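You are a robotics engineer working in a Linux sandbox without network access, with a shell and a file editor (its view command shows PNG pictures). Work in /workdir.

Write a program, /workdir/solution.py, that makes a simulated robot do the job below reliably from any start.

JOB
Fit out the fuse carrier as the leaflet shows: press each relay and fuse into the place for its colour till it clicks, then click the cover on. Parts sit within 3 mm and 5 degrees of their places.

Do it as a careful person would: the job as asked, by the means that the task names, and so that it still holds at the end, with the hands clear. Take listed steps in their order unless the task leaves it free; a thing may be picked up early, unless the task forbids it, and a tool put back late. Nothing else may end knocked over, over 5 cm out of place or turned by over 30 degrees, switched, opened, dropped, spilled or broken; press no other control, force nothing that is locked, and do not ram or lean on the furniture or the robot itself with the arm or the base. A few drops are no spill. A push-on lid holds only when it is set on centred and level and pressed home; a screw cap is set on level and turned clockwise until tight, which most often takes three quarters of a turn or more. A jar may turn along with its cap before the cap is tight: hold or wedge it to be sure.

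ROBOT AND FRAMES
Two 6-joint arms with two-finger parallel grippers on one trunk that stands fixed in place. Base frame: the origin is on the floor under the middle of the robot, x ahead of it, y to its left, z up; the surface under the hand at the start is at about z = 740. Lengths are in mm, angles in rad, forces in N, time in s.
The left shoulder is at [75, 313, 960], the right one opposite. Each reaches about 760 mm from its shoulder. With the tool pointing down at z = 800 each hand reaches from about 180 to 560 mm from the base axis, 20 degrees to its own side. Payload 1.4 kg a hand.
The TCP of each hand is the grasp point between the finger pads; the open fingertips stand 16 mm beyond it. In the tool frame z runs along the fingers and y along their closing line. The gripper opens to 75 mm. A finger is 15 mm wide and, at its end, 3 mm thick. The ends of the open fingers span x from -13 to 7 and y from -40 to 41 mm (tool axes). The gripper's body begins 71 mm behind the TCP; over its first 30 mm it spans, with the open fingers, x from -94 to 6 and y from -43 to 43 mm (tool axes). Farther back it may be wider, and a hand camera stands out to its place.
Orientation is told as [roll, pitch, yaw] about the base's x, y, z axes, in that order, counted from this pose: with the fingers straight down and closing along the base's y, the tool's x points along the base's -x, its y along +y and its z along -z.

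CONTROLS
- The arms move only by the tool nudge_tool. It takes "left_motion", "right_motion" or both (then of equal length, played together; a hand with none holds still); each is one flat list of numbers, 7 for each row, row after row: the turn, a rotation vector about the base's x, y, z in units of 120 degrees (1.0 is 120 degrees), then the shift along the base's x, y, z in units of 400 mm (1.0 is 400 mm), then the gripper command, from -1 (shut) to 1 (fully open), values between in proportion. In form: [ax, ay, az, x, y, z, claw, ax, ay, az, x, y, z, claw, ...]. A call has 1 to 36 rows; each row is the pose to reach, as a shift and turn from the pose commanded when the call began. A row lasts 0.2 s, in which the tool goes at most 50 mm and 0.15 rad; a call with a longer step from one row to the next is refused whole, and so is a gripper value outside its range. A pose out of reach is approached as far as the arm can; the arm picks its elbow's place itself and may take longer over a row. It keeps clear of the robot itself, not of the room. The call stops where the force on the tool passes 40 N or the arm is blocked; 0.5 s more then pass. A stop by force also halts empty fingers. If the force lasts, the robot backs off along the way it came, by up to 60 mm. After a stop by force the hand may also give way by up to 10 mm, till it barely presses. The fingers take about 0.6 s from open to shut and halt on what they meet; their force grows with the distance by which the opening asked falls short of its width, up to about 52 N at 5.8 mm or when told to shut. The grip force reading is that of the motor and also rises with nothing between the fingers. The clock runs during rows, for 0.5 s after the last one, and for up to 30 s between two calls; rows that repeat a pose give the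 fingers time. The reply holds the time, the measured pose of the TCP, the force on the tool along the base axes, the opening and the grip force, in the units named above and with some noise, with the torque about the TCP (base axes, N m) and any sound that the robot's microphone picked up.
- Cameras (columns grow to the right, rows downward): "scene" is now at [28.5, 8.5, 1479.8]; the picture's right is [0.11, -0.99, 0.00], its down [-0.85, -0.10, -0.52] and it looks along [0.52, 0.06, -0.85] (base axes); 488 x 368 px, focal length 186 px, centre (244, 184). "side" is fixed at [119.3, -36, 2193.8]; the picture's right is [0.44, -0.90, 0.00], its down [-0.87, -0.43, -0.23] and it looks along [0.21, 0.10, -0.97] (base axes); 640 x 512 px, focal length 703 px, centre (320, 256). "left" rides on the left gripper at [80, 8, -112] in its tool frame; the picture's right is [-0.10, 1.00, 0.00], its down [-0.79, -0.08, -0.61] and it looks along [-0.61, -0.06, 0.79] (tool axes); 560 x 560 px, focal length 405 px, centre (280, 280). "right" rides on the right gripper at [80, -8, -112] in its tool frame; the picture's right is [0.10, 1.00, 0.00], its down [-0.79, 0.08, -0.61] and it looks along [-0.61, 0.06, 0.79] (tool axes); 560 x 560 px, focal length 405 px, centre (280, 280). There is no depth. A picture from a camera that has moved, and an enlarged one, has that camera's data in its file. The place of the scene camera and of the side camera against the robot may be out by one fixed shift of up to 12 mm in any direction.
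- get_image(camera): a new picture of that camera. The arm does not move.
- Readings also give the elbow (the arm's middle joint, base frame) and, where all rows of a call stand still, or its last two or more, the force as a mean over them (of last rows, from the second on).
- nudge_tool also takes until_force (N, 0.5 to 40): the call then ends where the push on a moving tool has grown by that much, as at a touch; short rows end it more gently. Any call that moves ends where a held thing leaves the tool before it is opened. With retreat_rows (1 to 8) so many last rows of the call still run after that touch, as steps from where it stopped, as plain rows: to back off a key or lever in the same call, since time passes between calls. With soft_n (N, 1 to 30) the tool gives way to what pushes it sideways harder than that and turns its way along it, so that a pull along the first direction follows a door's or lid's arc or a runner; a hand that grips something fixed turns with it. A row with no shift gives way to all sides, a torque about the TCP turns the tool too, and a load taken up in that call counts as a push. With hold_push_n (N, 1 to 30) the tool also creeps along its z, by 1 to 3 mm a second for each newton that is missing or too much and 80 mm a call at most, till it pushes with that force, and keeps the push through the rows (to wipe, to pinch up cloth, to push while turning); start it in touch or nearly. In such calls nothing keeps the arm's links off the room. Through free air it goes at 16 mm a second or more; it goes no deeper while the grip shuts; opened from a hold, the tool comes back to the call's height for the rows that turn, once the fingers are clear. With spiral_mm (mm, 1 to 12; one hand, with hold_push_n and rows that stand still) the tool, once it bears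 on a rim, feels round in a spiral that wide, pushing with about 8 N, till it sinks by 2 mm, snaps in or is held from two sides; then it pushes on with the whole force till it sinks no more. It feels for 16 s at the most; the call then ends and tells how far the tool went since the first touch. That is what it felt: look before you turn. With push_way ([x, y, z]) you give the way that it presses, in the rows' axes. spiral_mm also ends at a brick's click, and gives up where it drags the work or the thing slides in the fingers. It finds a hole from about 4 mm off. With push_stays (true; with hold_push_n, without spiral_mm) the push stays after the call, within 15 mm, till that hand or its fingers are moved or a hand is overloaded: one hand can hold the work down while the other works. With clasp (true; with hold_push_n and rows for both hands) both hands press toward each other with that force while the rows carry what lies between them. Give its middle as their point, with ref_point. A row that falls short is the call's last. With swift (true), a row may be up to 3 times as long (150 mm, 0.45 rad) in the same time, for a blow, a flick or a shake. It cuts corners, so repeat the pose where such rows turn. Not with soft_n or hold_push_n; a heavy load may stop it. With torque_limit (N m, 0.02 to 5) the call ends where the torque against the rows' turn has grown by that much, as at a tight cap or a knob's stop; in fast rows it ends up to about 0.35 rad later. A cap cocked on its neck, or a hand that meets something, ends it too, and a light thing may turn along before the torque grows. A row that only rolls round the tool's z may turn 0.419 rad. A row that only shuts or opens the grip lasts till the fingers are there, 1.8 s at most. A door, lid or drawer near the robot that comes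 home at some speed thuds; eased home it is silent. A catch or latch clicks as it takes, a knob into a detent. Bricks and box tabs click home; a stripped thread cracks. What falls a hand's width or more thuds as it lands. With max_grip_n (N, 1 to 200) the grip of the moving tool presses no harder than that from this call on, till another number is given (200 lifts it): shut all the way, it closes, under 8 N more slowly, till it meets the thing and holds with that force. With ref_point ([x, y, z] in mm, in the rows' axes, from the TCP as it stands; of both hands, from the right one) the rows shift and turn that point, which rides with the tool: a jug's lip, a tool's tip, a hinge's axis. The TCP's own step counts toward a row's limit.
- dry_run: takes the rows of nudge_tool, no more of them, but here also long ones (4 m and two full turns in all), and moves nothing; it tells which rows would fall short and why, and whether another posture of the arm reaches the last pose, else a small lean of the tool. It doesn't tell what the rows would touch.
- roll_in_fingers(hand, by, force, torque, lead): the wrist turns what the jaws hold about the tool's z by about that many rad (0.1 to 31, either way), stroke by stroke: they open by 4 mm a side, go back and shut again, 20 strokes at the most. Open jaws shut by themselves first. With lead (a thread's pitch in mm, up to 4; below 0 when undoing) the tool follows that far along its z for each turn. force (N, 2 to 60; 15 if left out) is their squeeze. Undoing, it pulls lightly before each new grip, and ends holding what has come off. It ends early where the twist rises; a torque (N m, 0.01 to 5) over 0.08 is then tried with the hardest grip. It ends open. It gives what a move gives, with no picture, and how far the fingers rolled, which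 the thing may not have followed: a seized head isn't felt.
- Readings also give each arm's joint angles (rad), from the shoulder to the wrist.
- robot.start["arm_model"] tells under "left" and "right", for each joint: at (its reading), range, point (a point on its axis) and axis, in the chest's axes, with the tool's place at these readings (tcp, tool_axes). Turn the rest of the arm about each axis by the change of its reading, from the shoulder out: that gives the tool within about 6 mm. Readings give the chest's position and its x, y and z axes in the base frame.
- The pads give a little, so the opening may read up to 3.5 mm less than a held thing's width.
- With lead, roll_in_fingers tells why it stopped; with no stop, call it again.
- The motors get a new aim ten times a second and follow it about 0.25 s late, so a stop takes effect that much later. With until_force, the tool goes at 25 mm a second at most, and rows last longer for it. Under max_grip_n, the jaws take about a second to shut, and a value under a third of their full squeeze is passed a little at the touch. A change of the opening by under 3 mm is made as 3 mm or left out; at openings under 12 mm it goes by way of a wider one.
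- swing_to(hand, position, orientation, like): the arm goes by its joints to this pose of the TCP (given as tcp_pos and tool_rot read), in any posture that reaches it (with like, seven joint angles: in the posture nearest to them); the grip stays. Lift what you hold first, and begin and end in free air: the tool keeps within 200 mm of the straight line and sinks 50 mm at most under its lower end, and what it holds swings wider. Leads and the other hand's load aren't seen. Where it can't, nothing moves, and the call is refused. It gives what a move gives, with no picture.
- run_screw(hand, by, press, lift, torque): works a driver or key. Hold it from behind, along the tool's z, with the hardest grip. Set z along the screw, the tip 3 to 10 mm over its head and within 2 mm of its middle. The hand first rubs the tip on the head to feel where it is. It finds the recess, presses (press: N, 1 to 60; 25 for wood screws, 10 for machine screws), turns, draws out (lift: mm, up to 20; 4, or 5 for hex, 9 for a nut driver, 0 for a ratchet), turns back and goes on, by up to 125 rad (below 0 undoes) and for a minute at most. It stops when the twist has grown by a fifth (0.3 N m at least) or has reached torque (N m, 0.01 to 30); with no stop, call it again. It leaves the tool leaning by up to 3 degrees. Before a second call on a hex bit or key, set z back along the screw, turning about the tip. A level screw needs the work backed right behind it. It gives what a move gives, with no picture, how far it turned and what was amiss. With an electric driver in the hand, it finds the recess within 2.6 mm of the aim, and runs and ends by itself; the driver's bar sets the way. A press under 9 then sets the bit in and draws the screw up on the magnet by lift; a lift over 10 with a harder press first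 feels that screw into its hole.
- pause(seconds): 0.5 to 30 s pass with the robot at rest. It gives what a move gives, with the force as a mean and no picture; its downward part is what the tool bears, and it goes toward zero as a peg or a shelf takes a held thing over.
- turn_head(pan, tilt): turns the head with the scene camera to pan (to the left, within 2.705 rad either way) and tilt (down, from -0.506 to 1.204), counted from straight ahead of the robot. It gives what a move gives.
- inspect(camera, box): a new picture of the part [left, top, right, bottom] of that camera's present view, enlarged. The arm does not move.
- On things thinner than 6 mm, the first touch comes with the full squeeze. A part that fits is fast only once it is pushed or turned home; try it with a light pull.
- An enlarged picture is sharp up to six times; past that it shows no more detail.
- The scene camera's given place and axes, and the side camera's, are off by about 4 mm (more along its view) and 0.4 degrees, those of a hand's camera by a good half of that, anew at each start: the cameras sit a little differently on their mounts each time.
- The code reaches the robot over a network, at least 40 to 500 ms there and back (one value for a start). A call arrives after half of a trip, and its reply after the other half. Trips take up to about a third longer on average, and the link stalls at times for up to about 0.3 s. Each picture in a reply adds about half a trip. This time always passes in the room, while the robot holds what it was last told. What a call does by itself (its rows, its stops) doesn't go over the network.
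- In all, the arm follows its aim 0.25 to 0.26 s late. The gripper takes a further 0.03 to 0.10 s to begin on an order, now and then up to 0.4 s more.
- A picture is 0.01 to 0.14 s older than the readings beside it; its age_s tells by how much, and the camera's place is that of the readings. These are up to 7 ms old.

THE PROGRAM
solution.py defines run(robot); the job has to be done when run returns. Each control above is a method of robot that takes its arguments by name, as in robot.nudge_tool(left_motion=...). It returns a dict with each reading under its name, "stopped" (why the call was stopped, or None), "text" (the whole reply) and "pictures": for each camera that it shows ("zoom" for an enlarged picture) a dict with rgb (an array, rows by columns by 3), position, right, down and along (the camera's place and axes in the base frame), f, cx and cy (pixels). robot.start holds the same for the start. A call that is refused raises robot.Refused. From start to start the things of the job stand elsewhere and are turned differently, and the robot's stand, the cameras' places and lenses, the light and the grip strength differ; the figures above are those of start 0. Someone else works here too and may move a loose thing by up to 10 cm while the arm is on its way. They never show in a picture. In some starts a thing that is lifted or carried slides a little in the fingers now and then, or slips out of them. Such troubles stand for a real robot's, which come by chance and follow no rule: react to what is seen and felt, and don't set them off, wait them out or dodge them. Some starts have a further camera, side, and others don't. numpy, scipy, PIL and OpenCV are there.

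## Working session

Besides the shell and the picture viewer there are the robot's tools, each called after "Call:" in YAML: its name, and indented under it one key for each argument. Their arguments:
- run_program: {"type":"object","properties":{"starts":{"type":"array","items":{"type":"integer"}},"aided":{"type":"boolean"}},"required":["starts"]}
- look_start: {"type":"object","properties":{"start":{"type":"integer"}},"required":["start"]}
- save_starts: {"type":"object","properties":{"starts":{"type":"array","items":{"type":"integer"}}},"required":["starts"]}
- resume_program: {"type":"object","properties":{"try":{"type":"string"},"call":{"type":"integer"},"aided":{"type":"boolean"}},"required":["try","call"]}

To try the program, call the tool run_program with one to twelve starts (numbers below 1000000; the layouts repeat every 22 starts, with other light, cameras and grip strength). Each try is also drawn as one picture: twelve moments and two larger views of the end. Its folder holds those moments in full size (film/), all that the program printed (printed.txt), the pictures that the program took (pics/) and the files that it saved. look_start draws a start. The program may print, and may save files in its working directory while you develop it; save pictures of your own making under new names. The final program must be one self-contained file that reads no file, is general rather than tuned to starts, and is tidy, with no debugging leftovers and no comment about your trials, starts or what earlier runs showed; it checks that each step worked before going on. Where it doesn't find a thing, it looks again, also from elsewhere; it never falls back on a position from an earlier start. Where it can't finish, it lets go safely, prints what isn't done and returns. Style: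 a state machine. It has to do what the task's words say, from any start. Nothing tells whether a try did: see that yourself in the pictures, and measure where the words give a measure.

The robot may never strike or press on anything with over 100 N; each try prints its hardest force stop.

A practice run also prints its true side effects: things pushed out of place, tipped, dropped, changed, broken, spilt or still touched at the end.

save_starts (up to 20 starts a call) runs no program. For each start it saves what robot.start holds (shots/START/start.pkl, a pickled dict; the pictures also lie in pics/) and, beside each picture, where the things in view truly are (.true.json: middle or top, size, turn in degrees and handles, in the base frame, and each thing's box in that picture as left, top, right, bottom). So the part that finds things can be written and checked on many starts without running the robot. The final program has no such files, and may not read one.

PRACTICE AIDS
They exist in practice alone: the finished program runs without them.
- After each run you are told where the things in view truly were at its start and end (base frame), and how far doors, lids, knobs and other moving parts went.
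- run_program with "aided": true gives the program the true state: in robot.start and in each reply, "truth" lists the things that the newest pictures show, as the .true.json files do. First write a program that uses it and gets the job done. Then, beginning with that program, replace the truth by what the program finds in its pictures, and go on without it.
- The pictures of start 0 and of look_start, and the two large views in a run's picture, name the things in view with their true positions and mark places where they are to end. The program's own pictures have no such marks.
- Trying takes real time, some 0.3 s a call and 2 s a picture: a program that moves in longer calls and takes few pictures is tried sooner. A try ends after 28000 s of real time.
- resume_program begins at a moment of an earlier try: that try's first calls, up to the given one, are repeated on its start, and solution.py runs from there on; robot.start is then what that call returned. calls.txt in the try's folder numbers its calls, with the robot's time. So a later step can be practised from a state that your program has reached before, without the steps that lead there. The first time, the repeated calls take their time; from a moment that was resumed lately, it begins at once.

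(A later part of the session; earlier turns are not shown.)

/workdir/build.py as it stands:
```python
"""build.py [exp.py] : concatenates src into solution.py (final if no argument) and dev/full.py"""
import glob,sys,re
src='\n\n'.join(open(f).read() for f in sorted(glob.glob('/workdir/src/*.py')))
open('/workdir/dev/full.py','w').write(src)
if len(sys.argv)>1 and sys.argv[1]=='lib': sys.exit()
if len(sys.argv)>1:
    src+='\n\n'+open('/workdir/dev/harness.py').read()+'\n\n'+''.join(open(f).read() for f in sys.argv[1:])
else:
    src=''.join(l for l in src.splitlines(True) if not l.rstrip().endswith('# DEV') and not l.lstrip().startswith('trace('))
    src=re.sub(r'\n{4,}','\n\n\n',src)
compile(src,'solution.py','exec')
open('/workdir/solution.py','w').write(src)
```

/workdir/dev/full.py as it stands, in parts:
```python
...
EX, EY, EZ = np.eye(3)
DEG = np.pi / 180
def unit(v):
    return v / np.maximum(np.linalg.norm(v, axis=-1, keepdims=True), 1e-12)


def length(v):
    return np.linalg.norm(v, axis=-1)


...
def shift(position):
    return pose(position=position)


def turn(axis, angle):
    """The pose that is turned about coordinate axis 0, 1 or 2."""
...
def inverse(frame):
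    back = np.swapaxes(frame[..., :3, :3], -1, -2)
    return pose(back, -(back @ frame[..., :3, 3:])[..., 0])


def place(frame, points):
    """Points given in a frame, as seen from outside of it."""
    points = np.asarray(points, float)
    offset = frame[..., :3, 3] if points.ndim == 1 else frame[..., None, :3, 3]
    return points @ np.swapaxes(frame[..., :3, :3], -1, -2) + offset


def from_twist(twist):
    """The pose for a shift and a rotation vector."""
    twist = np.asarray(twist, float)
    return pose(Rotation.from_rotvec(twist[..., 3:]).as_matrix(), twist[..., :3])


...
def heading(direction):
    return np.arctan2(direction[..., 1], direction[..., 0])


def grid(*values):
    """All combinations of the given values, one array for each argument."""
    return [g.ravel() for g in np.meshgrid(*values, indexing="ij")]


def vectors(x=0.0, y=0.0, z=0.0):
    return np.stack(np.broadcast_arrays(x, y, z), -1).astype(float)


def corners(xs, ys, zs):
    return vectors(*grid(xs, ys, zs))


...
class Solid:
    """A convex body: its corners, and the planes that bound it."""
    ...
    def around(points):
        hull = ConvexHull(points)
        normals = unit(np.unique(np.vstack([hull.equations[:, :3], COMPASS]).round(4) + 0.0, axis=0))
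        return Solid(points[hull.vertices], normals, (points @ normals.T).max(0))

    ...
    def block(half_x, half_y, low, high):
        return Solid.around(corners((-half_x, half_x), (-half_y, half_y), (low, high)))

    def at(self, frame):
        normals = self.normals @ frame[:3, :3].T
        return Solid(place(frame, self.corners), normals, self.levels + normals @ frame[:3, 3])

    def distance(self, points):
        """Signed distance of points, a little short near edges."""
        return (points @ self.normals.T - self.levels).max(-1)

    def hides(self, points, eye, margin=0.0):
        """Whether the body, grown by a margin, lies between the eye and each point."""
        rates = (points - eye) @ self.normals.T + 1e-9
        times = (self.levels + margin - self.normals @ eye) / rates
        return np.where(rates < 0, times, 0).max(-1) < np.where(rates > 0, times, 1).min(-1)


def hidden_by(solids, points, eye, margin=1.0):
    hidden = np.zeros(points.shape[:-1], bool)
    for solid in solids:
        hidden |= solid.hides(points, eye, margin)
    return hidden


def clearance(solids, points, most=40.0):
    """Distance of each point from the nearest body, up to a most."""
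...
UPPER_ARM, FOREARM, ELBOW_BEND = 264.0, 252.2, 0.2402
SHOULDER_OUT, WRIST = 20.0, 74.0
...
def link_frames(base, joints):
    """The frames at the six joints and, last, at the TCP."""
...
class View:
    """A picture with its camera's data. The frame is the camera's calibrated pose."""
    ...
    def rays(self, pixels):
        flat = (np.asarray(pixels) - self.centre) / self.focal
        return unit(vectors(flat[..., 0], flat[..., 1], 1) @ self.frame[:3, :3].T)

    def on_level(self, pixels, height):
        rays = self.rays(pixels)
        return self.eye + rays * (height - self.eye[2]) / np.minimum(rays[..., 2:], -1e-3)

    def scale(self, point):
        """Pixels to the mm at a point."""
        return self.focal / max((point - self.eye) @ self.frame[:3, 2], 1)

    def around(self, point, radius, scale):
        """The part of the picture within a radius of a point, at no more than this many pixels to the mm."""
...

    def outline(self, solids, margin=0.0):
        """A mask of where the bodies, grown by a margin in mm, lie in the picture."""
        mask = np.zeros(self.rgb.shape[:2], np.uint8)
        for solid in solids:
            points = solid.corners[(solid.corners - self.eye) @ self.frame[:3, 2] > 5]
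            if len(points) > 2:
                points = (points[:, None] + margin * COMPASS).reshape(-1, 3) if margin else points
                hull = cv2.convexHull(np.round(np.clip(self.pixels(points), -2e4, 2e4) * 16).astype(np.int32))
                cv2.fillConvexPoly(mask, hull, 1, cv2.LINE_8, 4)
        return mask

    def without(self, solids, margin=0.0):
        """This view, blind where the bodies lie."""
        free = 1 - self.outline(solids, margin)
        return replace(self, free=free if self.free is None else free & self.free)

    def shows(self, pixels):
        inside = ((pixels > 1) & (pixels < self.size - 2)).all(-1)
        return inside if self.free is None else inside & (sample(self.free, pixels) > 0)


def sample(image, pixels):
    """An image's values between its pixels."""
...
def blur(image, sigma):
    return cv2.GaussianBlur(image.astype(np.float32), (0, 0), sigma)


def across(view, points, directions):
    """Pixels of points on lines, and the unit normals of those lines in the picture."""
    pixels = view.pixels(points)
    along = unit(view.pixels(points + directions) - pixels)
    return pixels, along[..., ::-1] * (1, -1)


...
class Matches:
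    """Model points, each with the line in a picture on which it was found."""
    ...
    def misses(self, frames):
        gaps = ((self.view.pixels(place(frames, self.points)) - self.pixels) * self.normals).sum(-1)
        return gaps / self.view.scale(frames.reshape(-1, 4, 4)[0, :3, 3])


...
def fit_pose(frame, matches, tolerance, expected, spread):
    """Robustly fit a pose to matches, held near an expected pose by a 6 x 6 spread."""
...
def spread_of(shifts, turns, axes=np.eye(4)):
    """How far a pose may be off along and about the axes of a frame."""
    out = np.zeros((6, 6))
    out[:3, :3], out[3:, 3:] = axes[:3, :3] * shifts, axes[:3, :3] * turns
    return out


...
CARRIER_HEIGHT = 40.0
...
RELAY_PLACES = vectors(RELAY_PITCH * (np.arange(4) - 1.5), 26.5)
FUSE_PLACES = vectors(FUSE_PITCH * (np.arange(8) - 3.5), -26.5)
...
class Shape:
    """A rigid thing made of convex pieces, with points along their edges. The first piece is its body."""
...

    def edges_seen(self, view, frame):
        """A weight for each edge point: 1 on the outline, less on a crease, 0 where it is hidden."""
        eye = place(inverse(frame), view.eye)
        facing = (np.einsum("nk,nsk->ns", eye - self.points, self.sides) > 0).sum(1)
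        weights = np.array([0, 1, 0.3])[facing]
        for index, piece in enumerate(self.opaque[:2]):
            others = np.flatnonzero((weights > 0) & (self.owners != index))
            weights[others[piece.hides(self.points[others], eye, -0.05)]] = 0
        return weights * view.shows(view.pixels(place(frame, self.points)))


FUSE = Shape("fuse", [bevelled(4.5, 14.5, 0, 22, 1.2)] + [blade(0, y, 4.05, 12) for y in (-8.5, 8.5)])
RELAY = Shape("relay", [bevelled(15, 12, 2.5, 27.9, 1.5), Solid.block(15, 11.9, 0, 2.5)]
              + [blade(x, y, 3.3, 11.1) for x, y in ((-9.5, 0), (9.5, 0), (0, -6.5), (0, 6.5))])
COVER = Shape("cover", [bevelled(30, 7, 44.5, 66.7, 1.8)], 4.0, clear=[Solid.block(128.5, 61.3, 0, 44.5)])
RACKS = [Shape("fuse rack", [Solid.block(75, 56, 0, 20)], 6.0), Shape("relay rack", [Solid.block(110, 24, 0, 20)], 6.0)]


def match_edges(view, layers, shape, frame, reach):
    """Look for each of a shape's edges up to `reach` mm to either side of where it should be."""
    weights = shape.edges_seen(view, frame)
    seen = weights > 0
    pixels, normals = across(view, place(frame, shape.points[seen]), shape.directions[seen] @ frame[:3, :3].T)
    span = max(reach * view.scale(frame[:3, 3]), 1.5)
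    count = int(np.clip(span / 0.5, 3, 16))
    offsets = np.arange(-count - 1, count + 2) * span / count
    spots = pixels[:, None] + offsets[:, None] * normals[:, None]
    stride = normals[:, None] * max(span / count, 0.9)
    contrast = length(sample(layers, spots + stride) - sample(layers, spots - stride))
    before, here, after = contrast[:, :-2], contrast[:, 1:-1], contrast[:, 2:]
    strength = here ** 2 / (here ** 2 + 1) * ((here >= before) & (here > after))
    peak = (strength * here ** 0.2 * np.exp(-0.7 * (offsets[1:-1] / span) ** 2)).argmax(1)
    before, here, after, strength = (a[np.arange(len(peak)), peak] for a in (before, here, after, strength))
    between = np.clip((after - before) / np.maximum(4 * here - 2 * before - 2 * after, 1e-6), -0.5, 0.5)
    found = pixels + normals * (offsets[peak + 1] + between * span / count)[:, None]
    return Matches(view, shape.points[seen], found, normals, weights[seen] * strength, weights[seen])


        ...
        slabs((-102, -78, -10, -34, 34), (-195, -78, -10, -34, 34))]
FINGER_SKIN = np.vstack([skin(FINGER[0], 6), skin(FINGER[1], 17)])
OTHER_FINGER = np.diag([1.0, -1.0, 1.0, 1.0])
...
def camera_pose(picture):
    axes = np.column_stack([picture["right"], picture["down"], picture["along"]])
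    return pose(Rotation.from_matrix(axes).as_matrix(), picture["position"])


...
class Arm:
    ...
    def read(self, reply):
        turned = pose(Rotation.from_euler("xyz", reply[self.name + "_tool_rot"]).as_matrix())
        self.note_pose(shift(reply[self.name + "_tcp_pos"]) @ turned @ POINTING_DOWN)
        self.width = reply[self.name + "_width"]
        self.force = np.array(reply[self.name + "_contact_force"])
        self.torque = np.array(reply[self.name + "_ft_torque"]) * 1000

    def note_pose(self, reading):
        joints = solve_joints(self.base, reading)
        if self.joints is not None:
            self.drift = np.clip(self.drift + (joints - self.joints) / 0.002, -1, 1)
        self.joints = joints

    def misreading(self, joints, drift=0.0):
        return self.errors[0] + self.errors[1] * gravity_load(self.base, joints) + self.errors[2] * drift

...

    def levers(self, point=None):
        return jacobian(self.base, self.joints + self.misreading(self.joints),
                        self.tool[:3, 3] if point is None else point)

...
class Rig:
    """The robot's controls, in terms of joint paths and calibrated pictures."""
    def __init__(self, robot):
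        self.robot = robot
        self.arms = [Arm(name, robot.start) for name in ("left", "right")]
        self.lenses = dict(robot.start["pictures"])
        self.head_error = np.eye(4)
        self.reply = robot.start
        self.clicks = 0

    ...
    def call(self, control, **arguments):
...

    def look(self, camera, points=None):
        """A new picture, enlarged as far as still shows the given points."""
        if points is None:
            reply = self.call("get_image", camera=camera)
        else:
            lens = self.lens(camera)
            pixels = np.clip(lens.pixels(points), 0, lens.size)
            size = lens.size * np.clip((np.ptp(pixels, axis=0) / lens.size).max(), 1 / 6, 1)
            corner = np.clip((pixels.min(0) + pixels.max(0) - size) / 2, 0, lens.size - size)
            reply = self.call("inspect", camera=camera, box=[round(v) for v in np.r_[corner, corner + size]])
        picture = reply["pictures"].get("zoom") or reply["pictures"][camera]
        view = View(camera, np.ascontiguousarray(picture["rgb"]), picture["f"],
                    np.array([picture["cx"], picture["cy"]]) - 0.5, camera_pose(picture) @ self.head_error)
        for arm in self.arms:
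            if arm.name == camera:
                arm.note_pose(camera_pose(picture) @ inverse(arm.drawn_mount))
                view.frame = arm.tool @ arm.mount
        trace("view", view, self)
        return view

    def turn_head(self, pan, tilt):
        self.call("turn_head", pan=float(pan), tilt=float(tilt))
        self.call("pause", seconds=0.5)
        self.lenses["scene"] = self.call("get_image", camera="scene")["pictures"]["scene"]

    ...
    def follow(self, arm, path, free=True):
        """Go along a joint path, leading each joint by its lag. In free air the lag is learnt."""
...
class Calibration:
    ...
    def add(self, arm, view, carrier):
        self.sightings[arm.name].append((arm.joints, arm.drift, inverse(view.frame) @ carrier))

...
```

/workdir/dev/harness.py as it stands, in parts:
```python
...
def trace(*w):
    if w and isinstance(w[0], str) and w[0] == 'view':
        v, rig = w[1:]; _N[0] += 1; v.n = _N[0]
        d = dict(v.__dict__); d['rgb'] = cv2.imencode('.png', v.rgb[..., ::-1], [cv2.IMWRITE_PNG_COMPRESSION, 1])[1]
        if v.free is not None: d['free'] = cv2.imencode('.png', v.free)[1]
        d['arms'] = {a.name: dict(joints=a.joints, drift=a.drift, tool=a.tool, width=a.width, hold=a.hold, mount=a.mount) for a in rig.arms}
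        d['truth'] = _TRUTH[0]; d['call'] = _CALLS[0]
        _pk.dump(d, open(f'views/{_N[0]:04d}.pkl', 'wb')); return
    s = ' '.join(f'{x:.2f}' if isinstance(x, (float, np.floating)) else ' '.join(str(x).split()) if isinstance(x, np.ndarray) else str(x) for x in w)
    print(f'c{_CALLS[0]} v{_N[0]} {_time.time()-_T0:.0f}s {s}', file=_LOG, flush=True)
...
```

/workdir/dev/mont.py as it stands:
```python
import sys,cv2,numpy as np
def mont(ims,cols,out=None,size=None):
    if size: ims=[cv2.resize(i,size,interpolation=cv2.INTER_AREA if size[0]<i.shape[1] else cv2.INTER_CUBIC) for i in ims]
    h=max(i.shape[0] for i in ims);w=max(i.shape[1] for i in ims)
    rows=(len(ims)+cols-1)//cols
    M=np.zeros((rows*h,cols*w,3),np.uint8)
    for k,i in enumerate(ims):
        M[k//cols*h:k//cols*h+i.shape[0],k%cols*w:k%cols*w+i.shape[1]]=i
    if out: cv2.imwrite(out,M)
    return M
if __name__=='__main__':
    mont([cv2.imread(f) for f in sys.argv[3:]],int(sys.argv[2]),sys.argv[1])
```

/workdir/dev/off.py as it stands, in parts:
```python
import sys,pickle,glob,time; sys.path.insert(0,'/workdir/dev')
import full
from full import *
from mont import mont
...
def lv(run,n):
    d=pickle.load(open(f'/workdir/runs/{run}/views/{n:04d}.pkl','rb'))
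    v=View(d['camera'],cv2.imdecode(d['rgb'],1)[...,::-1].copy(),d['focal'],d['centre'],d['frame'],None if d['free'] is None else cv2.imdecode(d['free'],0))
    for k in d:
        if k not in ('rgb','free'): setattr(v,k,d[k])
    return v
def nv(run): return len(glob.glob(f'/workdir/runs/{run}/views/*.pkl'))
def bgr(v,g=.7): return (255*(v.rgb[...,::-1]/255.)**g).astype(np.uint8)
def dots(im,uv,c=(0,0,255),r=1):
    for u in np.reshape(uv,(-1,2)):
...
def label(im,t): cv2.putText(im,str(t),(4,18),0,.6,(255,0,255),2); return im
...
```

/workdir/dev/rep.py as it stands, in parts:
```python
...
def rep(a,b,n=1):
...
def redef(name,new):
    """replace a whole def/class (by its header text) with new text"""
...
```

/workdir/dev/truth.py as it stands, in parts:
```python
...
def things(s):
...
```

View /workdir/v/m1.png

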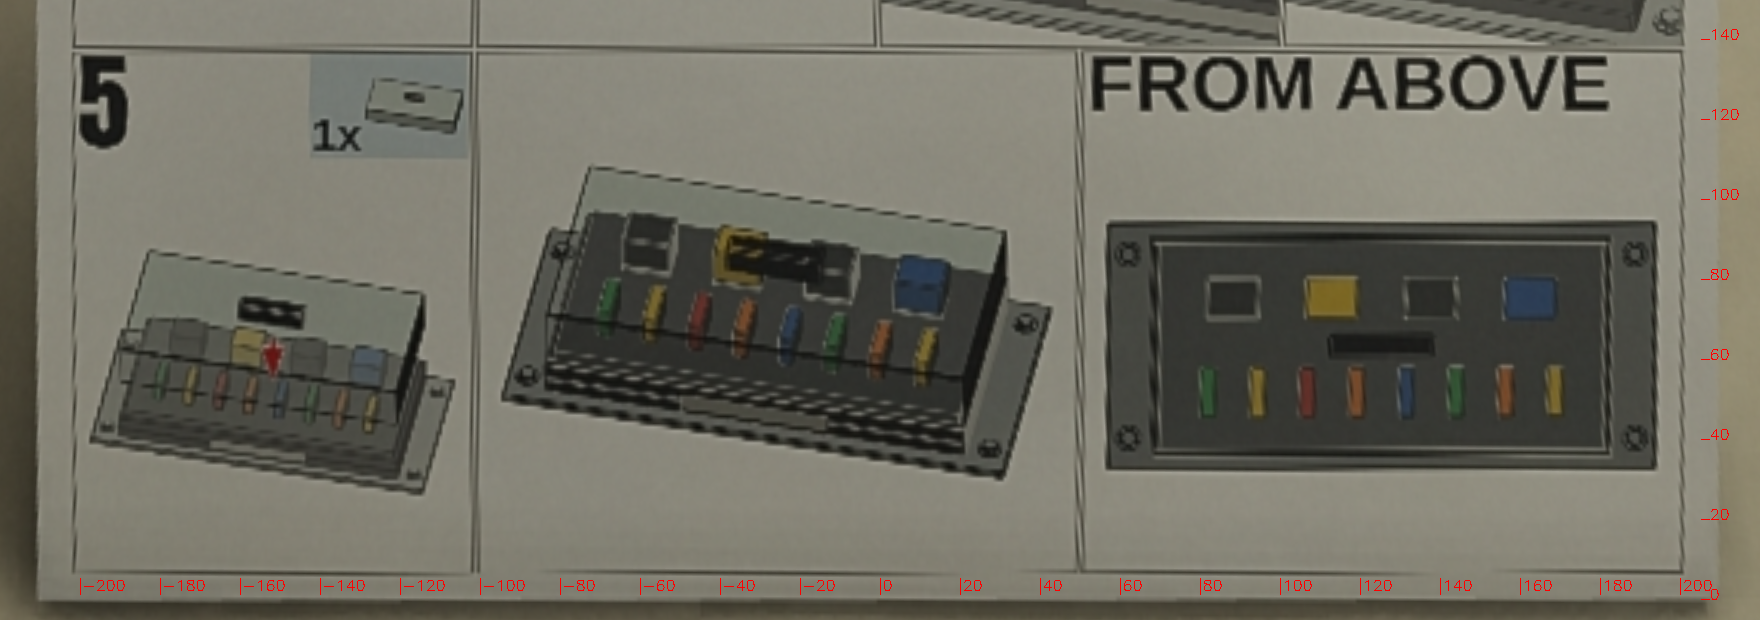

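```bash
cd /workdir && python3 - <<'E'
import sys; sys.path.insert(0,'/workdir/dev')
from rep import *
redef('def match_edges','')
redef('def without','')
redef('def edges_seen','''
    def edges_seen(self, view, frame):
        """What each edge point is worth: most on the outline, less on a crease, nothing where hidden."""
        eye = place(inverse(frame), view.eye)
        sight = unit(eye - self.points)
        facing = (np.einsum("nk,nsk->ns", sight, self.sides) > 0).sum(1)
        worth = np.array([0, 1, 0.3])[facing] * np.sqrt(1.0001 - (sight * self.directions).sum(1) ** 2)
        for index, piece in enumerate(self.opaque[:2]):
            others = np.flatnonzero((worth > 0) & (self.owners != index))
            worth[others[piece.hides(self.points[others], eye, -0.05)]] = 0
        return worth

    def resting(self, frame, level):
        """The same pose, raised or lowered till the thing bears on a level."""
        return shift(vectors(z=level - place(frame, self.corners)[..., 2].min(-1))) @ frame
''')
rep('''Solid.block(110, 24, 0, 20)], 6.0)]
''','''Solid.block(110, 24, 0, 20)], 6.0)]
PAGE = shift(2 * EZ) @ turn(0, 60 * DEG)   # the leaflet's face, from the middle of its lower edge
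LEAFLET = Shape("leaflet", [Solid.around(corners((-210, 210), (0, 300), (-1, 0))).at(PAGE)], 12.0)
LEAFLET_STAND = Solid.around(np.vstack([LEAFLET.corners, corners((-210, 210), (0, 195), 0)]))
PLAN = Shape("plan", [Solid.block(68.5, 30.8, -0.1, 0)], 4.0)   # the leaflet's picture from above
PLAN_ON_LEAFLET, PLAN_SCALE = PAGE @ shift((125.3, 63.6, 0)), 0.443
# The ways in which each thing can lie on a level, the most usual first.
RESTS = {FUSE: [turn(1, np.pi / 2), turn(0, np.pi / 2), turn(0, np.pi), np.eye(4)],
         RELAY: [turn(0, np.pi / 2), turn(1, np.pi / 2), turn(0, np.pi), np.eye(4)]}
''')
rep('''    def distance(self, points):
        """Signed distance of points, a''','''    def grown(self, margin):
        outward = np.sign(self.corners - self.corners.mean(0))
        return Solid(self.corners + margin * outward, self.normals, self.levels + margin)

    def distance(self, points):
        """Signed distance of points, a''')
redef('def outline(self','''
    def outline(self, solids):
        """A mask of where the bodies lie in the picture."""
        mask = np.zeros(self.rgb.shape[:2], np.uint8)
        for solid in solids:
            points = solid.corners[(solid.corners - self.eye) @ self.frame[:3, 2] > 5]
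            if len(points) > 2:
                hull = cv2.convexHull(np.round(np.clip(self.pixels(points), -2e4, 2e4) * 16).astype(np.int32))
                cv2.fillConvexPoly(mask, hull, 1, cv2.LINE_8, 4)
        return mask
''')
s=open('dev/harness.py').read()
s=s.replace("v.rgb[..., ::-1]","np.clip(v.rgb[..., ::-1]*.8, 0, 255).round().astype(np.uint8)").replace("d['truth'] =","d['gain'] = 1.25; d['truth'] =")
open('dev/harness.py','w').write(s)
s=open('dev/off.py').read()
s=s.replace("    return v\n","    v.rgb=v.rgb.astype(np.float32)*d.get('gain',1)\n    return v\n").replace("(v.rgb[...,::-1]/255.)**g","np.clip(v.rgb[...,::-1]/255.,0,1)**g")
s+='''def wire(v,shape,frame,radius=None,size=240,text=''):
    radius=radius or shape.radius*1.4; c=place(frame,shape.middle); k=size/2/(radius*v.scale(c)); o=v.pixels(c)*k-size/2
    im=cv2.warpAffine(bgr(v),np.column_stack([np.eye(2)*k,-o]),(size,size),flags=cv2.INTER_CUBIC)
    return label(dots(im,v.pixels(place(frame,shape.points[shape.edges_seen(v,frame)>0]))*k-o,(255,0,255),.6),text)
'''
open('dev/off.py','w').write(s)
E
cat > src/f_sight.py <<'E'
# ------------------------------------------------------- recognising things
# Pictures are balanced so that the table has TABLE_COLOUR.

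TABLE_COLOUR = np.array([180.0, 169.0, 144.0])
HUES = {"red": (2, 11, 0.3), "orange": (21, 8, 0.3), "yellow": (49, 9, 0.4), "green": (131, 35, 0.25),
        "blue": (222, 35, 0.33), "wood": (33, 5.5, 0.32)}   # hue and its tolerance in degrees, least saturation
BRIGHT_COLOURS = ("red", "orange", "yellow", "green", "blue")


def likeness(rgb, colour):
    """How much each pixel looks like a colour, from 0 to 1."""
    def above(value, limit, softness):
        return np.clip(0.5 + (value - limit) / softness, 0, 1)

    hue, saturation, value = cv2.split(cv2.cvtColor(np.float32(rgb / TABLE_COLOUR[0]), cv2.COLOR_RGB2HSV))
    warmth = (rgb[..., 0] - rgb[..., 2]) / (rgb.max(-1) + 1)
    if colour == "black":
        glossy = 0.75 * above(0.07, warmth, 0.06) * above(0.9, value, 0.1)
        return np.maximum(above(0.47, value, 0.15), glossy) * above(0.38, saturation, 0.1)
    if colour == "dark":
        return above(0.55, value, 0.15) * above(0.38, saturation, 0.1)
    if colour == "paper":
        return above(0.14, warmth, 0.05) * above(value, 0.55, 0.1) * above(0.2, saturation, 0.1)
    if colour == "table":
        return above(warmth, 0.14, 0.05) * above(0.32, saturation, 0.06) * above(value, 0.45, 0.1)
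    middle, tolerance, least = HUES[colour]
    return (above(tolerance, abs((hue - middle + 180) % 360 - 180), 3) * above(saturation, least, 0.1)
            * above(value, 0.16, 0.08))


def blobs(view, mask, least, most, point):
    """The middles of a mask's patches whose areas, in mm2 near a point's level, lie in a range."""
    _, _, boxes, middles = cv2.connectedComponentsWithStats(mask.astype(np.uint8))
    areas = [area / view.scale(view.on_level(middle, point[2])) ** 2 if area > 5 else 0
             for area, middle in zip(boxes[1:, 4], middles[1:])]
    return [middles[1 + i] for i in np.argsort(areas)[::-1] if least < areas[i] < most]


@dataclass
class Fit:
    """A pose found in a picture."""
    frame: np.ndarray
    score: float     # for ranking rival poses in the same picture
    support: float   # the share of the edges that were found
    fill: float      # the share of the body that has its colour
    shown: float     # the share of the edges that aren't hidden


class Patch:
    """The part of a picture round one thing, made ready for matching a shape."""

    def __init__(self, view, point, radius, colour, blockers, pixels=170):
        self.source = view, point, radius, colour
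        self.view = view = view.around(point, radius, pixels / radius)
        self.scale = view.scale(point)
        self.grain = 1 / min(self.scale, self.source[0].scale(point))   # the finest detail, in mm
        self.blockers = [solid for solid in blockers if view.outline([solid]).any()]
        known = view.outline(self.blockers) > 0
        self.own = likeness(blur(view.rgb, 0.7), colour)
        foreign = 1 - likeness(blur(view.rgb, 0.7), "table")
        self.layers = np.log(view.rgb + 25) / 0.08
        self.judged = (view.free > 0) & ~known
        if colour in HUES:
            self.judged |= (view.free > 0) & (self.own > 0.5)
            self.layers = np.dstack([self.layers, 3 * self.own])
            foreign = np.clip(foreign - self.own, 0, 1)
        self.votes = np.dstack([2 * self.own - 1, foreign - 0.5]) * self.judged[..., None]

    def match(self, shape, frame, reach):
        """Look for each of a shape's edges up to `reach` mm to either side of where it should be."""
        view, worth = self.view, shape.edges_seen(self.view, frame)
        seen = np.flatnonzero(worth)
        points = place(frame, shape.points[seen])
        seen = seen[view.shows(view.pixels(points)) & ~hidden_by(self.blockers, points, view.eye, 0)]
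        pixels, normals = across(view, place(frame, shape.points[seen]), shape.directions[seen] @ frame[:3, :3].T)
        span = max(reach, 1.5 * self.grain) * self.scale
        count = int(np.clip(span / 0.5, 3, 16))
        offsets = np.arange(-count - 1, count + 2) * span / count
        spots = pixels[:, None] + offsets[:, None] * normals[:, None]
        stride = normals[:, None] * max(span / count, 0.9 * self.grain * self.scale)
        contrast = length(sample(self.layers, spots + stride) - sample(self.layers, spots - stride))
        before, here, after = contrast[:, :-2], contrast[:, 1:-1], contrast[:, 2:]
        strength = here ** 2 / (here ** 2 + 1) * ((here >= before) & (here > after))
        peak = (strength * here ** 0.2 * np.exp(-0.7 * (offsets[1:-1] / span) ** 2)).argmax(1)
        before, here, after, strength = (a[np.arange(len(peak)), peak] for a in (before, here, after, strength))
        between = np.clip((after - before) / np.maximum(4 * here - 2 * before - 2 * after, 1e-6), -0.5, 0.5)
        found = pixels + normals * (offsets[peak + 1] + between * span / count)[:, None]
        return Matches(view, shape.points[seen], found, normals, worth[seen] * strength, worth[seen])

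    def regions(self, shape, frame):
        """Masks of a shape's body and of the rest of it."""
        body = self.view.outline([shape.body.at(frame)])
        return np.dstack([body, self.view.outline(shape.solids(frame)[1:]) & ~body])

    def judge(self, shape, frame):
        slack = max(0.3, 0.6 * self.grain, 0.006 * shape.radius)
        matches = self.match(shape, frame, 2.5 * slack)
        found = (matches.weights * np.exp(-0.5 * (matches.misses(frame) / slack) ** 2)).sum()
        worth, regions = matches.worth.sum(), self.regions(shape, frame)
        score = (found - 0.4 * worth) + (regions * self.votes).sum() / (2 * shape.spacing * self.scale) ** 2
        body = (regions[..., 0] > 0) & self.judged
        return Fit(frame, score, found / (worth + 1), self.own[body].sum() / (body.sum() + 1),
                   worth / shape.edges_seen(self.view, frame).sum())

    def refine(self, shape, frame, spread, reach, expected=None):
        """Draw a pose onto the edges, looking less and less far for them."""
        expected = frame if expected is None else expected
        for step in np.geomspace(reach, max(0.45, 1.5 * self.grain), 6):
            frame = fit_pose(frame, [self.match(shape, frame, step)], 0.35 * step, expected, spread)
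        return self.judge(shape, frame)

    def slide(self, shape, frames):
        """Slide each pose over the picture on its level; gives the poses where they fit best, best first."""
        view = self.view
        slopes = [cv2.Sobel(self.layers, -1, dx, 1 - dx) / 4 for dx in (1, 0)]
        edges = ((slopes[0] + 1j * slopes[1]) ** 2).sum(-1)
        edges *= view.free / (abs(edges) + 6)
        image = np.dstack([self.votes / (2 * shape.spacing * self.scale) ** 2, edges.real, edges.imag]).astype(np.float32)
        found = []
        for frame in frames:
            worth = shape.edges_seen(view, frame)
            seen = worth > 0
            pixels, normals = across(view, place(frame, shape.points[seen]), shape.directions[seen] @ frame[:3, :3].T)
            columns, rows = np.clip(np.round(pixels).astype(int), 0, view.size - 1).T
            drawn = np.zeros_like(edges)
            np.add.at(drawn, (rows, columns), worth[seen] * (normals @ (1, 1j)) ** 2)
            template = np.dstack([self.regions(shape, frame), drawn.real, drawn.imag]).astype(np.float32)
            scores = cv2.matchTemplate(image, template[rows.min():rows.max() + 1, columns.min():columns.max() + 1],
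                                       cv2.TM_CCORR)
            _, top, _, corner = cv2.minMaxLoc(scores)
            middle = place(frame, shape.middle)
            moved_to = view.on_level(view.pixels(middle) + corner - (columns.min(), rows.min()), middle[2])
            found.append((top - 0.35 * worth.sum(), shift(moved_to - middle) @ frame))
        return [frame for _, frame in sorted(found, key=lambda pair: -pair[0])]

    def search(self, shape, frames, spread, tries=8):
        """The best fit that can be reached from any of these poses."""
        coarse = Patch(*self.source, self.blockers, pixels=40)
        fits = [self.refine(shape, frame, spread, 2.5 * coarse.grain) for frame in coarse.slide(shape, frames)[:tries]]
        return max(fits, key=lambda fit: fit.score)


def lying_poses(shape, view, pixel, level, leaning=False):
    """All the ways in which a thing may lie on a level with its body at a pixel."""
    rests = list(RESTS.get(shape, [np.eye(4)]))
    if leaning:
        rests += [turn(axis, angle * DEG) @ rests[0] for axis in (0, 1) for angle in (-40, -18, 18, 40)]
    frames = []
    for rest in rests:
        yaws = np.arange(0, 180 if abs(rest[2, 2]) > 0.99 else 360, 12 if shape in RESTS else 5) * DEG
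        if shape is LEAFLET:
            yaws = heading(view.rays(pixel)) + np.arange(-135, -44, 5) * DEG
        for frame in shape.resting(turn(2, yaws) @ rest, level):
            middle = place(frame, shape.middle)
            frames.append(shift(view.on_level(pixel, middle[2]) - middle) @ frame)
    return frames


def read_plan(view, leaflet):
    """The colours that the leaflet's picture from above gives to K1..K4 and F1..F8."""
    expected = leaflet @ PLAN_ON_LEAFLET
    patch = Patch(view, expected[:3, 3], 100, "dark", [])
    fit = max((patch.refine(PLAN, expected @ shift(start), spread_of((10, 10, 8), 0.02, expected), 5)
               for start in corners((-7, 0, 7), (-7, 0, 7), 0)), key=lambda fit: fit.score)
    maps = np.dstack([likeness(blur(patch.view.rgb, 0.7), colour) for colour in BRIGHT_COLOURS])
    colours = []
    for spot in np.vstack([RELAY_PLACES, FUSE_PLACES]):
        area = (spot + corners(np.arange(-8, 9), np.arange(-9, 10, 3), 0)) * PLAN_SCALE
        shares = sample(maps, patch.view.pixels(place(fit.frame, area))).mean(0)
        colours.append(BRIGHT_COLOURS[shares.argmax()] if shares.max() > 0.12 else "black")
    trace("leaflet", fit.support, fit.fill, colours)
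    return colours if fit.support > 0.5 and "black" not in colours[len(RELAY_PLACES):] else None
E
cat > src/j_scene.py <<'E'
# ---------------------------------------------------------------- the scene

TABLE_HEIGHT = 740.0   # roughly; the carrier gives the exact height
COVER_SEAT = -7.5
CARRIER_SOLIDS = [Solid.around(np.vstack([corners((-124.7, 124.7), (-57.2, 57.2), 0),
                                          corners((-130, 130), (-63, 63), (-9, -CARRIER_HEIGHT))])),
                  Solid.block(153.5, 70, -CARRIER_HEIGHT, 4 - CARRIER_HEIGHT)]
BOLTS = [Solid.block(6, 6, 4, 10).at(shift(spot)) for spot in corners((-143, 143), (-52, 52), -CARRIER_HEIGHT)]
TRUNK = [Solid.around(corners((-150, 135), (-390, 390), (860, 905))), Solid.around(corners((-90, 90), (-90, 90), (900, 1600)))]
WORK_AREA = corners((150, 900), (-760, 760), TABLE_HEIGHT)


@dataclass(eq=False)
class Thing:
    shape: Shape
    colour: str
    frame: np.ndarray
    support: float = 1.0
    setbacks: int = 0

    @property
    def middle(self):
        return place(self.frame, self.shape.middle)

    def solids(self):
        return [LEAFLET_STAND.at(self.frame)] if self.shape is LEAFLET else self.shape.solids(self.frame)


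@dataclass(eq=False)
class Socket:
    """A place on the carrier, with the part that the leaflet asks for and its step there."""
    name: str
    shape: Shape
    colour: str
    seat: np.ndarray
    step: int
    filled: bool = False
    clicked: bool = False
    setbacks: int = 0


class Scene:
    """Where everything is, as last seen."""

    def __init__(self, carrier):
        self.carrier = carrier
        self.things = []     # all that lies loose
        self.sockets = []
        self.dismissed = []  # patches of colour that turned out to be no part
        self.overview = None

    @property
    def table(self):
        return self.carrier[2, 3] - CARRIER_HEIGHT

    def all_of(self, shape, colour=None):
        return [thing for thing in self.things if thing.shape is shape and colour in (None, thing.colour)]

    def carrier_moved(self, carrier):
        """Calibration has found the carrier's true pose; all that was seen beside it goes along."""
        for thing in self.things:
            thing.frame = carrier @ inverse(self.carrier) @ thing.frame
        self.carrier = carrier

    def solids(self, but=None, opaque=False):
        """All that stands on the table, but for one thing or the part in one socket."""
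        out = [solid.at(self.carrier) for solid in CARRIER_SOLIDS + BOLTS]
        for socket in self.sockets:
            if socket.filled and socket is not but:
                out += socket.shape.solids(self.carrier @ socket.seat)[:1 if opaque else 2]
        for thing in self.things:
            if thing is not but:
                out += thing.solids()[:1 if opaque and thing.shape is COVER else None]
        return out

    def obstacles(self, but=None):
        return self.solids(but) + TRUNK + [Solid.block(3000, 3000, self.table - 300, self.table)]

    def tops(self):
        """The bodies on whose flat tops a part can come to lie."""
        return ([solid.at(self.carrier) for solid in CARRIER_SOLIDS]
                + [thing.solids()[-1] for thing in self.things if thing.shape in RACKS + [COVER]])

    def level_under(self, point):
        levels = [top.corners[:, 2].max() for top in self.tops()]
        return max([self.table] + [level for level, top in zip(levels, self.tops())
                                   if top.distance(np.r_[point[:2], level - 1]) < 0])

    def bare(self, points):
        """Whether the head saw bare table under each point."""
        view = self.overview
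        pixels = view.pixels(points * (1, 1, 0) + EZ * self.table)
        colours = sample(blur(view.rgb, 2), pixels).reshape(1, -1, 3)
        return view.shows(pixels) & (likeness(colours, "table").reshape(points.shape[:-1]) > 0.5)

    def settled(self, shape, frame, eye):
        """A seen pose made level if it nearly is, and slid along the line of sight onto what bears it."""
        middle = place(frame, shape.middle)
        up = frame[:3, :3] @ np.round(frame[2, :3])
        if up[2] > np.cos(4 * DEG) * length(up):
            frame = shift(middle) @ from_twist(np.r_[0, 0, 0, np.cross(up, EZ)]) @ shift(-middle) @ frame
        levels = [self.table, self.level_under(middle) if shape in RESTS else self.table]
        rise = min((level - place(frame, shape.corners)[:, 2].min() for level in levels), key=abs)
        return shift((eye - middle) * np.clip(rise, -5, 5) / (eye - middle)[2]) @ frame

    def identify(self, view, pixel, shapes, colour, blockers, but=None):
        """Which of these shapes fits best at a pixel, and its fit."""
        best = None, Fit(np.eye(4), -np.inf, 0, 0, 0)
        others = self.solids(but, opaque=True)
        for shape in shapes:
            levels, leaning = {self.table}, False
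            spot = view.on_level(pixel, self.table + shape.middle[2])
            if shape in RESTS:
                levels = {top.corners[:, 2].max() for top in self.tops()} | levels
                levels = [z for z in levels if self.level_under(view.on_level(pixel, z + 8)) == z] or [self.table]
                spot = view.on_level(pixel, min(levels) + 8)
                leaning = clearance(others, spot - 4 * EZ) < shape.radius
            patch = Patch(view, spot, 1.3 * shape.radius + 16, colour, others + blockers)
            frames = [frame for level in levels for frame in lying_poses(shape, view, pixel, level, leaning)]
            fit = patch.search(shape, frames, self.looseness(shape))
            if shape not in RESTS:
                fit = patch.refine(shape, fit.frame, self.looseness(shape), 0.08 * shape.radius)
            if fit.score > best[1].score:
                best = shape, fit
        return best

    @staticmethod
    def looseness(shape):
        tilt = 0.06 if shape in RESTS else 0.003
        return spread_of((0.2 * shape.radius, 0.2 * shape.radius, 1.5), (tilt, tilt, 0.3))

    def refit(self, view, thing, blockers):
        """Look for a known thing near where it was."""
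        shape = thing.shape
        patch = Patch(view, thing.middle, 1.3 * shape.radius + 16, thing.colour, self.solids(thing, True) + blockers)
        return patch.refine(shape, thing.frame, self.looseness(shape), 3 + 0.02 * shape.radius)

    def update(self, view, blockers):
        """Follow the known things in a wide view, drop those that have gone, and find the others."""
        for thing in list(self.things):
            if view.shows(view.pixels(thing.middle)):
                fit = self.refit(view, thing, blockers)
                if fit.shown > 0.35 and (fit.support < 0.3 or fit.fill < 0.35):
                    trace("gone", thing.shape.name, thing.colour, thing.middle, fit.support, fit.fill, fit.shown)
                    self.things.remove(thing)
                    self.dismissed.clear()
                elif fit.shown > 0.7 and length(place(fit.frame, thing.shape.middle) - thing.middle) > 4:
                    thing.frame = self.settled(thing.shape, fit.frame, view.eye)
        smooth = blur(view.rgb, 1)
        for shape, colour, least, most in ((LEAFLET, "paper", 2e4, 9e5), (RACKS[0], "wood", 3e3, 4e4),
                                           (RACKS[1], "wood", 2e3, 4e4), (COVER, "dark", 400, 3000)):
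            if not self.all_of(shape):
                for pixel in self.unexplained(view, smooth, colour, least, most, blockers)[:8]:
                    if self.adopt(view, pixel, [shape], colour, blockers):
                        break
        for colour in BRIGHT_COLOURS:
            for pixel in self.unexplained(view, smooth, colour, 60, 3500, blockers):
                self.adopt(view, pixel, [FUSE, RELAY], colour, blockers)
        for pixel in self.unexplained(view, smooth, "dark", 150, 3500, blockers):
            self.adopt(view, pixel, [RELAY], "black", blockers)

    def unexplained(self, view, smooth, colour, least, most, blockers):
        """Pixels in the work area with a patch of a colour that no known thing accounts for."""
        if colour in BRIGHT_COLOURS:
            known = [s.shape.body.at(self.carrier @ s.seat) for s in self.sockets if s.filled and s.colour == colour]
            known += [t.solids()[0] for t in self.things if t.colour == colour or t.shape is LEAFLET]
        else:
            known = self.solids(opaque=True)
        mask = (likeness(smooth, colour) > 0.5) & (view.outline([s.grown(2) for s in known] + blockers) == 0)
        side = max(2, round({"paper": 6, "dark": 5}.get(colour, 2) * view.scale(self.carrier[:3, 3])))
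        mask = cv2.morphologyEx(mask.astype(np.uint8), cv2.MORPH_OPEN, np.ones((min(side, 15),) * 2))
        if colour == "paper":
            mask = cv2.morphologyEx(mask, cv2.MORPH_CLOSE, np.ones((min(3 * side, 45),) * 2))
        level = self.table + (LEAFLET.middle[2] if colour == "paper" else 10)
        pixels = blobs(view, mask, least, most, EZ * level)
        return [pixel for pixel in pixels
                if (abs(view.on_level(pixel, level) - WORK_AREA.mean(0)) < np.ptp(WORK_AREA, axis=0) / 2 + 60)[:2].all()]

    def adopt(self, view, pixel, shapes, colour, blockers):
        """Take what lies at a pixel into the scene if it has one of these shapes."""
        ray = view.on_level(pixel, self.table)
        if any(kind == (shapes, colour) and length(ray - spot) < 5 for kind, spot in self.dismissed):
            return False
        shape, fit = self.identify(view, pixel, shapes, colour, blockers)
        thing = Thing(shape, colour, self.settled(shape, fit.frame, view.eye), fit.support)
        good = (fit.support > 0.45 and fit.fill > 0.5 and fit.shown > 0.2
                and clearance(self.solids(), thing.middle) > 0)
        trace("  found" if good else "  no", shape.name, colour, thing.middle, fit.score, fit.support, fit.fill, fit.shown)
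        if good:
            self.things.append(thing)
        else:
            self.dismissed.append(((shapes, colour), ray))
        return good
E
python3 - <<'E'
import sys; sys.path.insert(0,'/workdir/dev')
from rep import *
redef('def look(','''
    def picture(self, camera, box=None):
        """A new picture of a camera's view, or of a box in it, with its colour cast taken out."""
        if box is None:
            picture = self.call("get_image", camera=camera)["pictures"][camera]
        else:
            picture = self.call("inspect", camera=camera, box=[round(v) for v in box])["pictures"]["zoom"]
        view = View(camera, np.float32(picture["rgb"] * self.balance[camera]), picture["f"],
                    np.array([picture["cx"], picture["cy"]]) - 0.5, camera_pose(picture) @ self.head_error)
        for arm in self.arms:
            if arm.name == camera:
                arm.note_pose(camera_pose(picture) @ inverse(arm.drawn_mount))
                view.frame = arm.tool @ arm.mount
        return view

    def look(self, camera, points=None):
        """A new picture, enlarged as far as still shows the given points, and exposed for the table."""
        box = None
        if points is not None:
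            lens = self.lens(camera)
            pixels = np.clip(lens.pixels(points), 0, lens.size)
            size = lens.size * np.clip((np.ptp(pixels, axis=0) / lens.size).max(), 1 / 6, 1)
            corner = np.round(np.clip((pixels.min(0) + pixels.max(0) - size) / 2, 0, lens.size - np.ceil(size)))
            box = np.r_[corner, corner + size]
        view = self.picture(camera, box)
        small = cv2.resize(view.rgb, None, fx=0.2, fy=0.2, interpolation=cv2.INTER_AREA)
        table = small[likeness(small, "table") > 0.5, 1]
        if len(table) > 0.04 * small.size:
            view.rgb *= np.clip(TABLE_COLOUR[1] / np.percentile(table, 60), 0.7, 1.4)
        trace("view", view, self)
        return view

    def panorama(self, points, zoom=5):
        """One sharp head picture of all these points, put together from enlarged ones."""
        wide = self.look("scene")
        pixels = np.clip(wide.pixels(points), 0, wide.size - 1)
        tile = wide.size // zoom
        low = np.minimum(np.floor(pixels.min(0)), wide.size - tile)
        span = np.maximum(np.ceil(pixels.max(0)) - low, tile)
        size = tuple((span * zoom).astype(int))
        whole = View("scene", None, wide.focal * zoom, (wide.centre - low + 0.5) * zoom - 0.5, wide.frame)

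        def enlarged(view, image):
            factor = whole.focal / view.focal
            return cv2.warpAffine(image, np.column_stack([np.eye(2) * factor, whole.centre - view.centre * factor]), size)

        whole.rgb = enlarged(wide, wide.rgb)
        starts = [np.linspace(0, s - t, int(np.ceil((s - 2) / (t - 2)))) for s, t in zip(span, tile)]
        for corner in np.round(low + np.column_stack(grid(*starts))):
            view = self.picture("scene", np.r_[corner, corner + tile])
            inside = enlarged(view, np.ones(view.rgb.shape[:2], np.float32)) > 0.999
            sharp = enlarged(view, view.rgb)[inside]
            whole.rgb[inside] = sharp * whole.rgb[inside].mean(0, float) / sharp.mean(0, float)
        trace("view", whole, self)
        return whole

    def balance_on_table(self, views, level, blockers):
        """Set a camera's colour balance from the table in some of its pictures."""
        spots = corners(np.arange(250, 700, 12), np.arange(-450, 450, 12), level)
        colours = np.vstack([sample(blur(view.rgb, 1.5), view.pixels(spots))[
            view.shows(view.pixels(spots)) & ~hidden_by(blockers, spots, view.eye, 12)] for view in views])
        if len(colours) > 20:
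            lit = colours[colours.sum(1) >= np.percentile(colours.sum(1), 25)]
            self.balance[views[0].camera] *= TABLE_COLOUR / np.median(lit, axis=0)
''')
rep('''        self.head_error = np.eye(4)
''','''        self.balance = {camera: np.ones(3) for camera in self.lenses}
        self.head_error = np.eye(4)
''')
rep('''    def levers(self''','''    def solids(self, joints=None):
        """The bulk of the hand and of the arm's links."""
        joints = self.joints if joints is None else joints
        frames = link_frames(self.base, joints + self.misreading(joints, self.drift))
        return self.hand.solids(self.width, frames[-1]) + [link.at(frame) for link, frame in zip(LINKS, frames[1:])]

    def levers(self''')
rep('''FINGER_SKIN =''','''LINKS = [Solid.block(42, 45, -45, UPPER_ARM + 42), Solid.around(corners((-90, 35), (-38, 38), (-35, FOREARM + 35))),
         Solid.block(45, 36, -32, WRIST + 32)]
FINGER_SKIN =''')
E
cat > dev/x4.py <<'E'
def run(robot):
    rig = Rig(robot)
    for arm in rig.arms: rig.follow(arm, [[np.sign(arm.base[1])*1.2, -0.3, 1.9, 1.3, 0, 0]])
    rig.turn_head(0, 1.0)
    rig.balance_on_table([rig.picture('scene')], 740, [])
    v = rig.panorama(np.vstack([WORK_AREA, [(950, 0, 1010)]]))
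    trace(v.size, rig.balance)
E
python3 build.py dev/x4.py
```

```text
(no output)
```

Call:
run_program:
  starts: [14,7,0]
  aided: true

```text
start 14: the program ran to its end; ended at 22 s after 27 calls; force stops 0; side effects: none; picture: runs/013_start14/film.png
truly, at the start (base frame, mm): blade fuse middle [554.0, 31.0, 744.0], turned -145.0 degrees; blade fuse middle [338.0, 9.0, 744.0], turned -41.0 degrees; blade fuse middle [610.0, -202.0, 744.0], turned 40.0 degrees; blade fuse middle [319.0, -117.0, 744.0], turned -154.0 degrees; blade fuse middle [677.0, 52.0, 744.0], turned -36.0 degrees; blade fuse middle [608.0, -24.0, 748.0], turned -11.0 degrees; blade fuse middle [426.0, 176.0, 744.0], turned 134.0 degrees; blade fuse middle [368.0, 86.0, 744.0], turned -78.0 degrees; relay middle [670.0, -389.0, 752.0], turned 174.0 degrees; relay middle [307.0, -401.0, 752.0], turned -6.0 degrees; relay middle [623.0, -537.0, 752.0], turned 61.0 degrees; relay middle [300.0, -205.0, 752.0], turned -15.0 degrees; fuse cover middle [489.0, -456.0, 773.0], turned -98.0 degrees; relay rack middle [383.0, -420.0, 750.0], turned -101.0 degrees; fuse rack middle [531.0, 136.0, 750.0], turned -101.0 degrees
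truly, at the end (base frame, mm): blade fuse middle [554.0, 31.0, 744.0], turned -145.0 degrees; blade fuse middle [338.0, 9.0, 744.0], turned -41.0 degrees; blade fuse middle [610.0, -202.0, 744.0], turned 40.0 degrees; blade fuse middle [319.0, -117.0, 744.0], turned -154.0 degrees; blade fuse middle [677.0, 52.0, 744.0], turned -36.0 degrees; blade fuse middle [608.0, -24.0, 748.0], turned -11.0 degrees; blade fuse middle [426.0, 176.0, 744.0], turned 134.0 degrees; blade fuse middle [368.0, 86.0, 744.0], turned -78.0 degrees; relay middle [670.0, -389.0, 752.0], turned 174.0 degrees; relay middle [307.0, -401.0, 752.0], turned -6.0 degrees; relay middle [623.0, -537.0, 752.0], turned 61.0 degrees; relay middle [300.0, -205.0, 752.0], turned -15.0 degrees; fuse cover middle [489.0, -456.0, 773.0], turned -98.0 degrees; relay rack middle [383.0, -420.0, 750.0], turned -101.0 degrees

start 7: the program ran to its end; ended at 12 s after 22 calls; force stops 0; side effects: none; picture: runs/013_start7/film.png
truly, at the start (base frame, mm): blade fuse middle [452.0, 407.0, 744.0], turned -173.0 degrees; blade fuse middle [677.0, -6.0, 744.0], turned 114.0 degrees; blade fuse middle [337.0, -24.0, 744.0], turned -176.0 degrees; blade fuse middle [505.0, 281.0, 744.0], turned -60.0 degrees; blade fuse middle [574.0, 191.0, 744.0], turned 88.0 degrees; blade fuse middle [306.0, 152.0, 744.0], turned 144.0 degrees; blade fuse middle [290.0, 276.0, 744.0], turned -164.0 degrees; blade fuse middle [584.0, 254.0, 744.0], turned 17.0 degrees; relay middle [393.0, -22.0, 752.0], turned 21.0 degrees; relay middle [393.0, -204.0, 752.0], turned -106.0 degrees; relay middle [644.0, -182.0, 752.0], turned 31.0 degrees; relay middle [393.0, 95.0, 752.0], turned 101.0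 degrees; fuse cover middle [744.0, -341.0, 773.0], turned -53.0 degrees; fuse rack middle [441.0, 238.0, 750.0], turned -75.0 degrees; relay rack middle [546.0, -309.0, 750.0], turned -75.0 degrees
truly, at the end (base frame, mm): blade fuse middle [452.0, 407.0, 744.0], turned -173.0 degrees; blade fuse middle [677.0, -6.0, 744.0], turned 114.0 degrees; blade fuse middle [337.0, -24.0, 744.0], turned -176.0 degrees; blade fuse middle [505.0, 281.0, 744.0], turned -60.0 degrees; blade fuse middle [574.0, 191.0, 744.0], turned 88.0 degrees; blade fuse middle [306.0, 152.0, 744.0], turned 144.0 degrees; blade fuse middle [290.0, 276.0, 744.0], turned -164.0 degrees; blade fuse middle [584.0, 254.0, 744.0], turned 17.0 degrees; relay middle [393.0, -22.0, 752.0], turned 21.0 degrees; relay middle [393.0, -204.0, 752.0], turned -106.0 degrees; relay middle [644.0, -182.0, 752.0], turned 31.0 degrees; relay middle [393.0, 95.0, 752.0], turned 101.0 degrees; fuse cover middle [744.0, -341.0, 773.0], turned -53.0 degrees

start 0: the program ran to its end; ended at 16 s after 22 calls; force stops 0; side effects: none; picture: runs/013_start0/film.png
truly, at the start (base frame, mm): blade fuse middle [445.0, 295.0, 751.0], turned 104.0 degrees; blade fuse middle [477.0, 526.0, 744.0], turned 159.0 degrees; blade fuse middle [332.0, 5.0, 744.0], turned 164.0 degrees; blade fuse middle [349.0, 92.0, 744.0], turned -167.0 degrees; blade fuse middle [269.0, 159.0, 744.0], turned -129.0 degrees; blade fuse middle [545.0, 375.0, 744.0], turned -118.0 degrees; blade fuse middle [594.0, 163.0, 744.0], turned 179.0 degrees; blade fuse middle [502.0, 310.0, 750.0], turned 17.0 degrees; relay middle [464.0, -360.0, 752.0], turned 56.0 degrees; relay middle [549.0, -68.0, 752.0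], turned 77.0 degrees; relay middle [381.0, -81.0, 752.0], turned -24.0 degrees; relay middle [617.0, 99.0, 752.0], turned 123.0 degrees; fuse cover middle [733.0, -187.0, 773.0], turned 15.0 degrees; fuse rack middle [380.0, 396.0, 750.0], turned -76.0 degrees; relay rack middle [487.0, -164.0, 750.0], turned -76.0 degrees
truly, at the end (base frame, mm): blade fuse middle [445.0, 295.0, 751.0], turned 104.0 degrees; blade fuse middle [477.0, 526.0, 744.0], turned 159.0 degrees; blade fuse middle [332.0, 5.0, 744.0], turned 164.0 degrees; blade fuse middle [349.0, 92.0, 744.0], turned -167.0 degrees; blade fuse middle [269.0, 159.0, 744.0], turned -129.0 degrees; blade fuse middle [545.0, 375.0, 744.0], turned -118.0 degrees; blade fuse middle [594.0, 163.0, 744.0], turned 179.0 degrees; blade fuse middle [502.0, 310.0, 750.0], turned 17.0 degrees; relay middle [464.0, -360.0, 752.0], turned 56.0 degrees; relay middle [549.0, -68.0, 752.0], turned 77.0 degrees; relay middle [381.0, -81.0, 752.0], turned -24.0 degrees; relay middle [617.0, 99.0, 752.0], turned 123.0 degrees; fuse cover middle [733.0, -187.0, 773.0], turned 15.0 degrees; fuse rack middle [380.0, 396.0, 750.0], turned -76.0 degrees
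```

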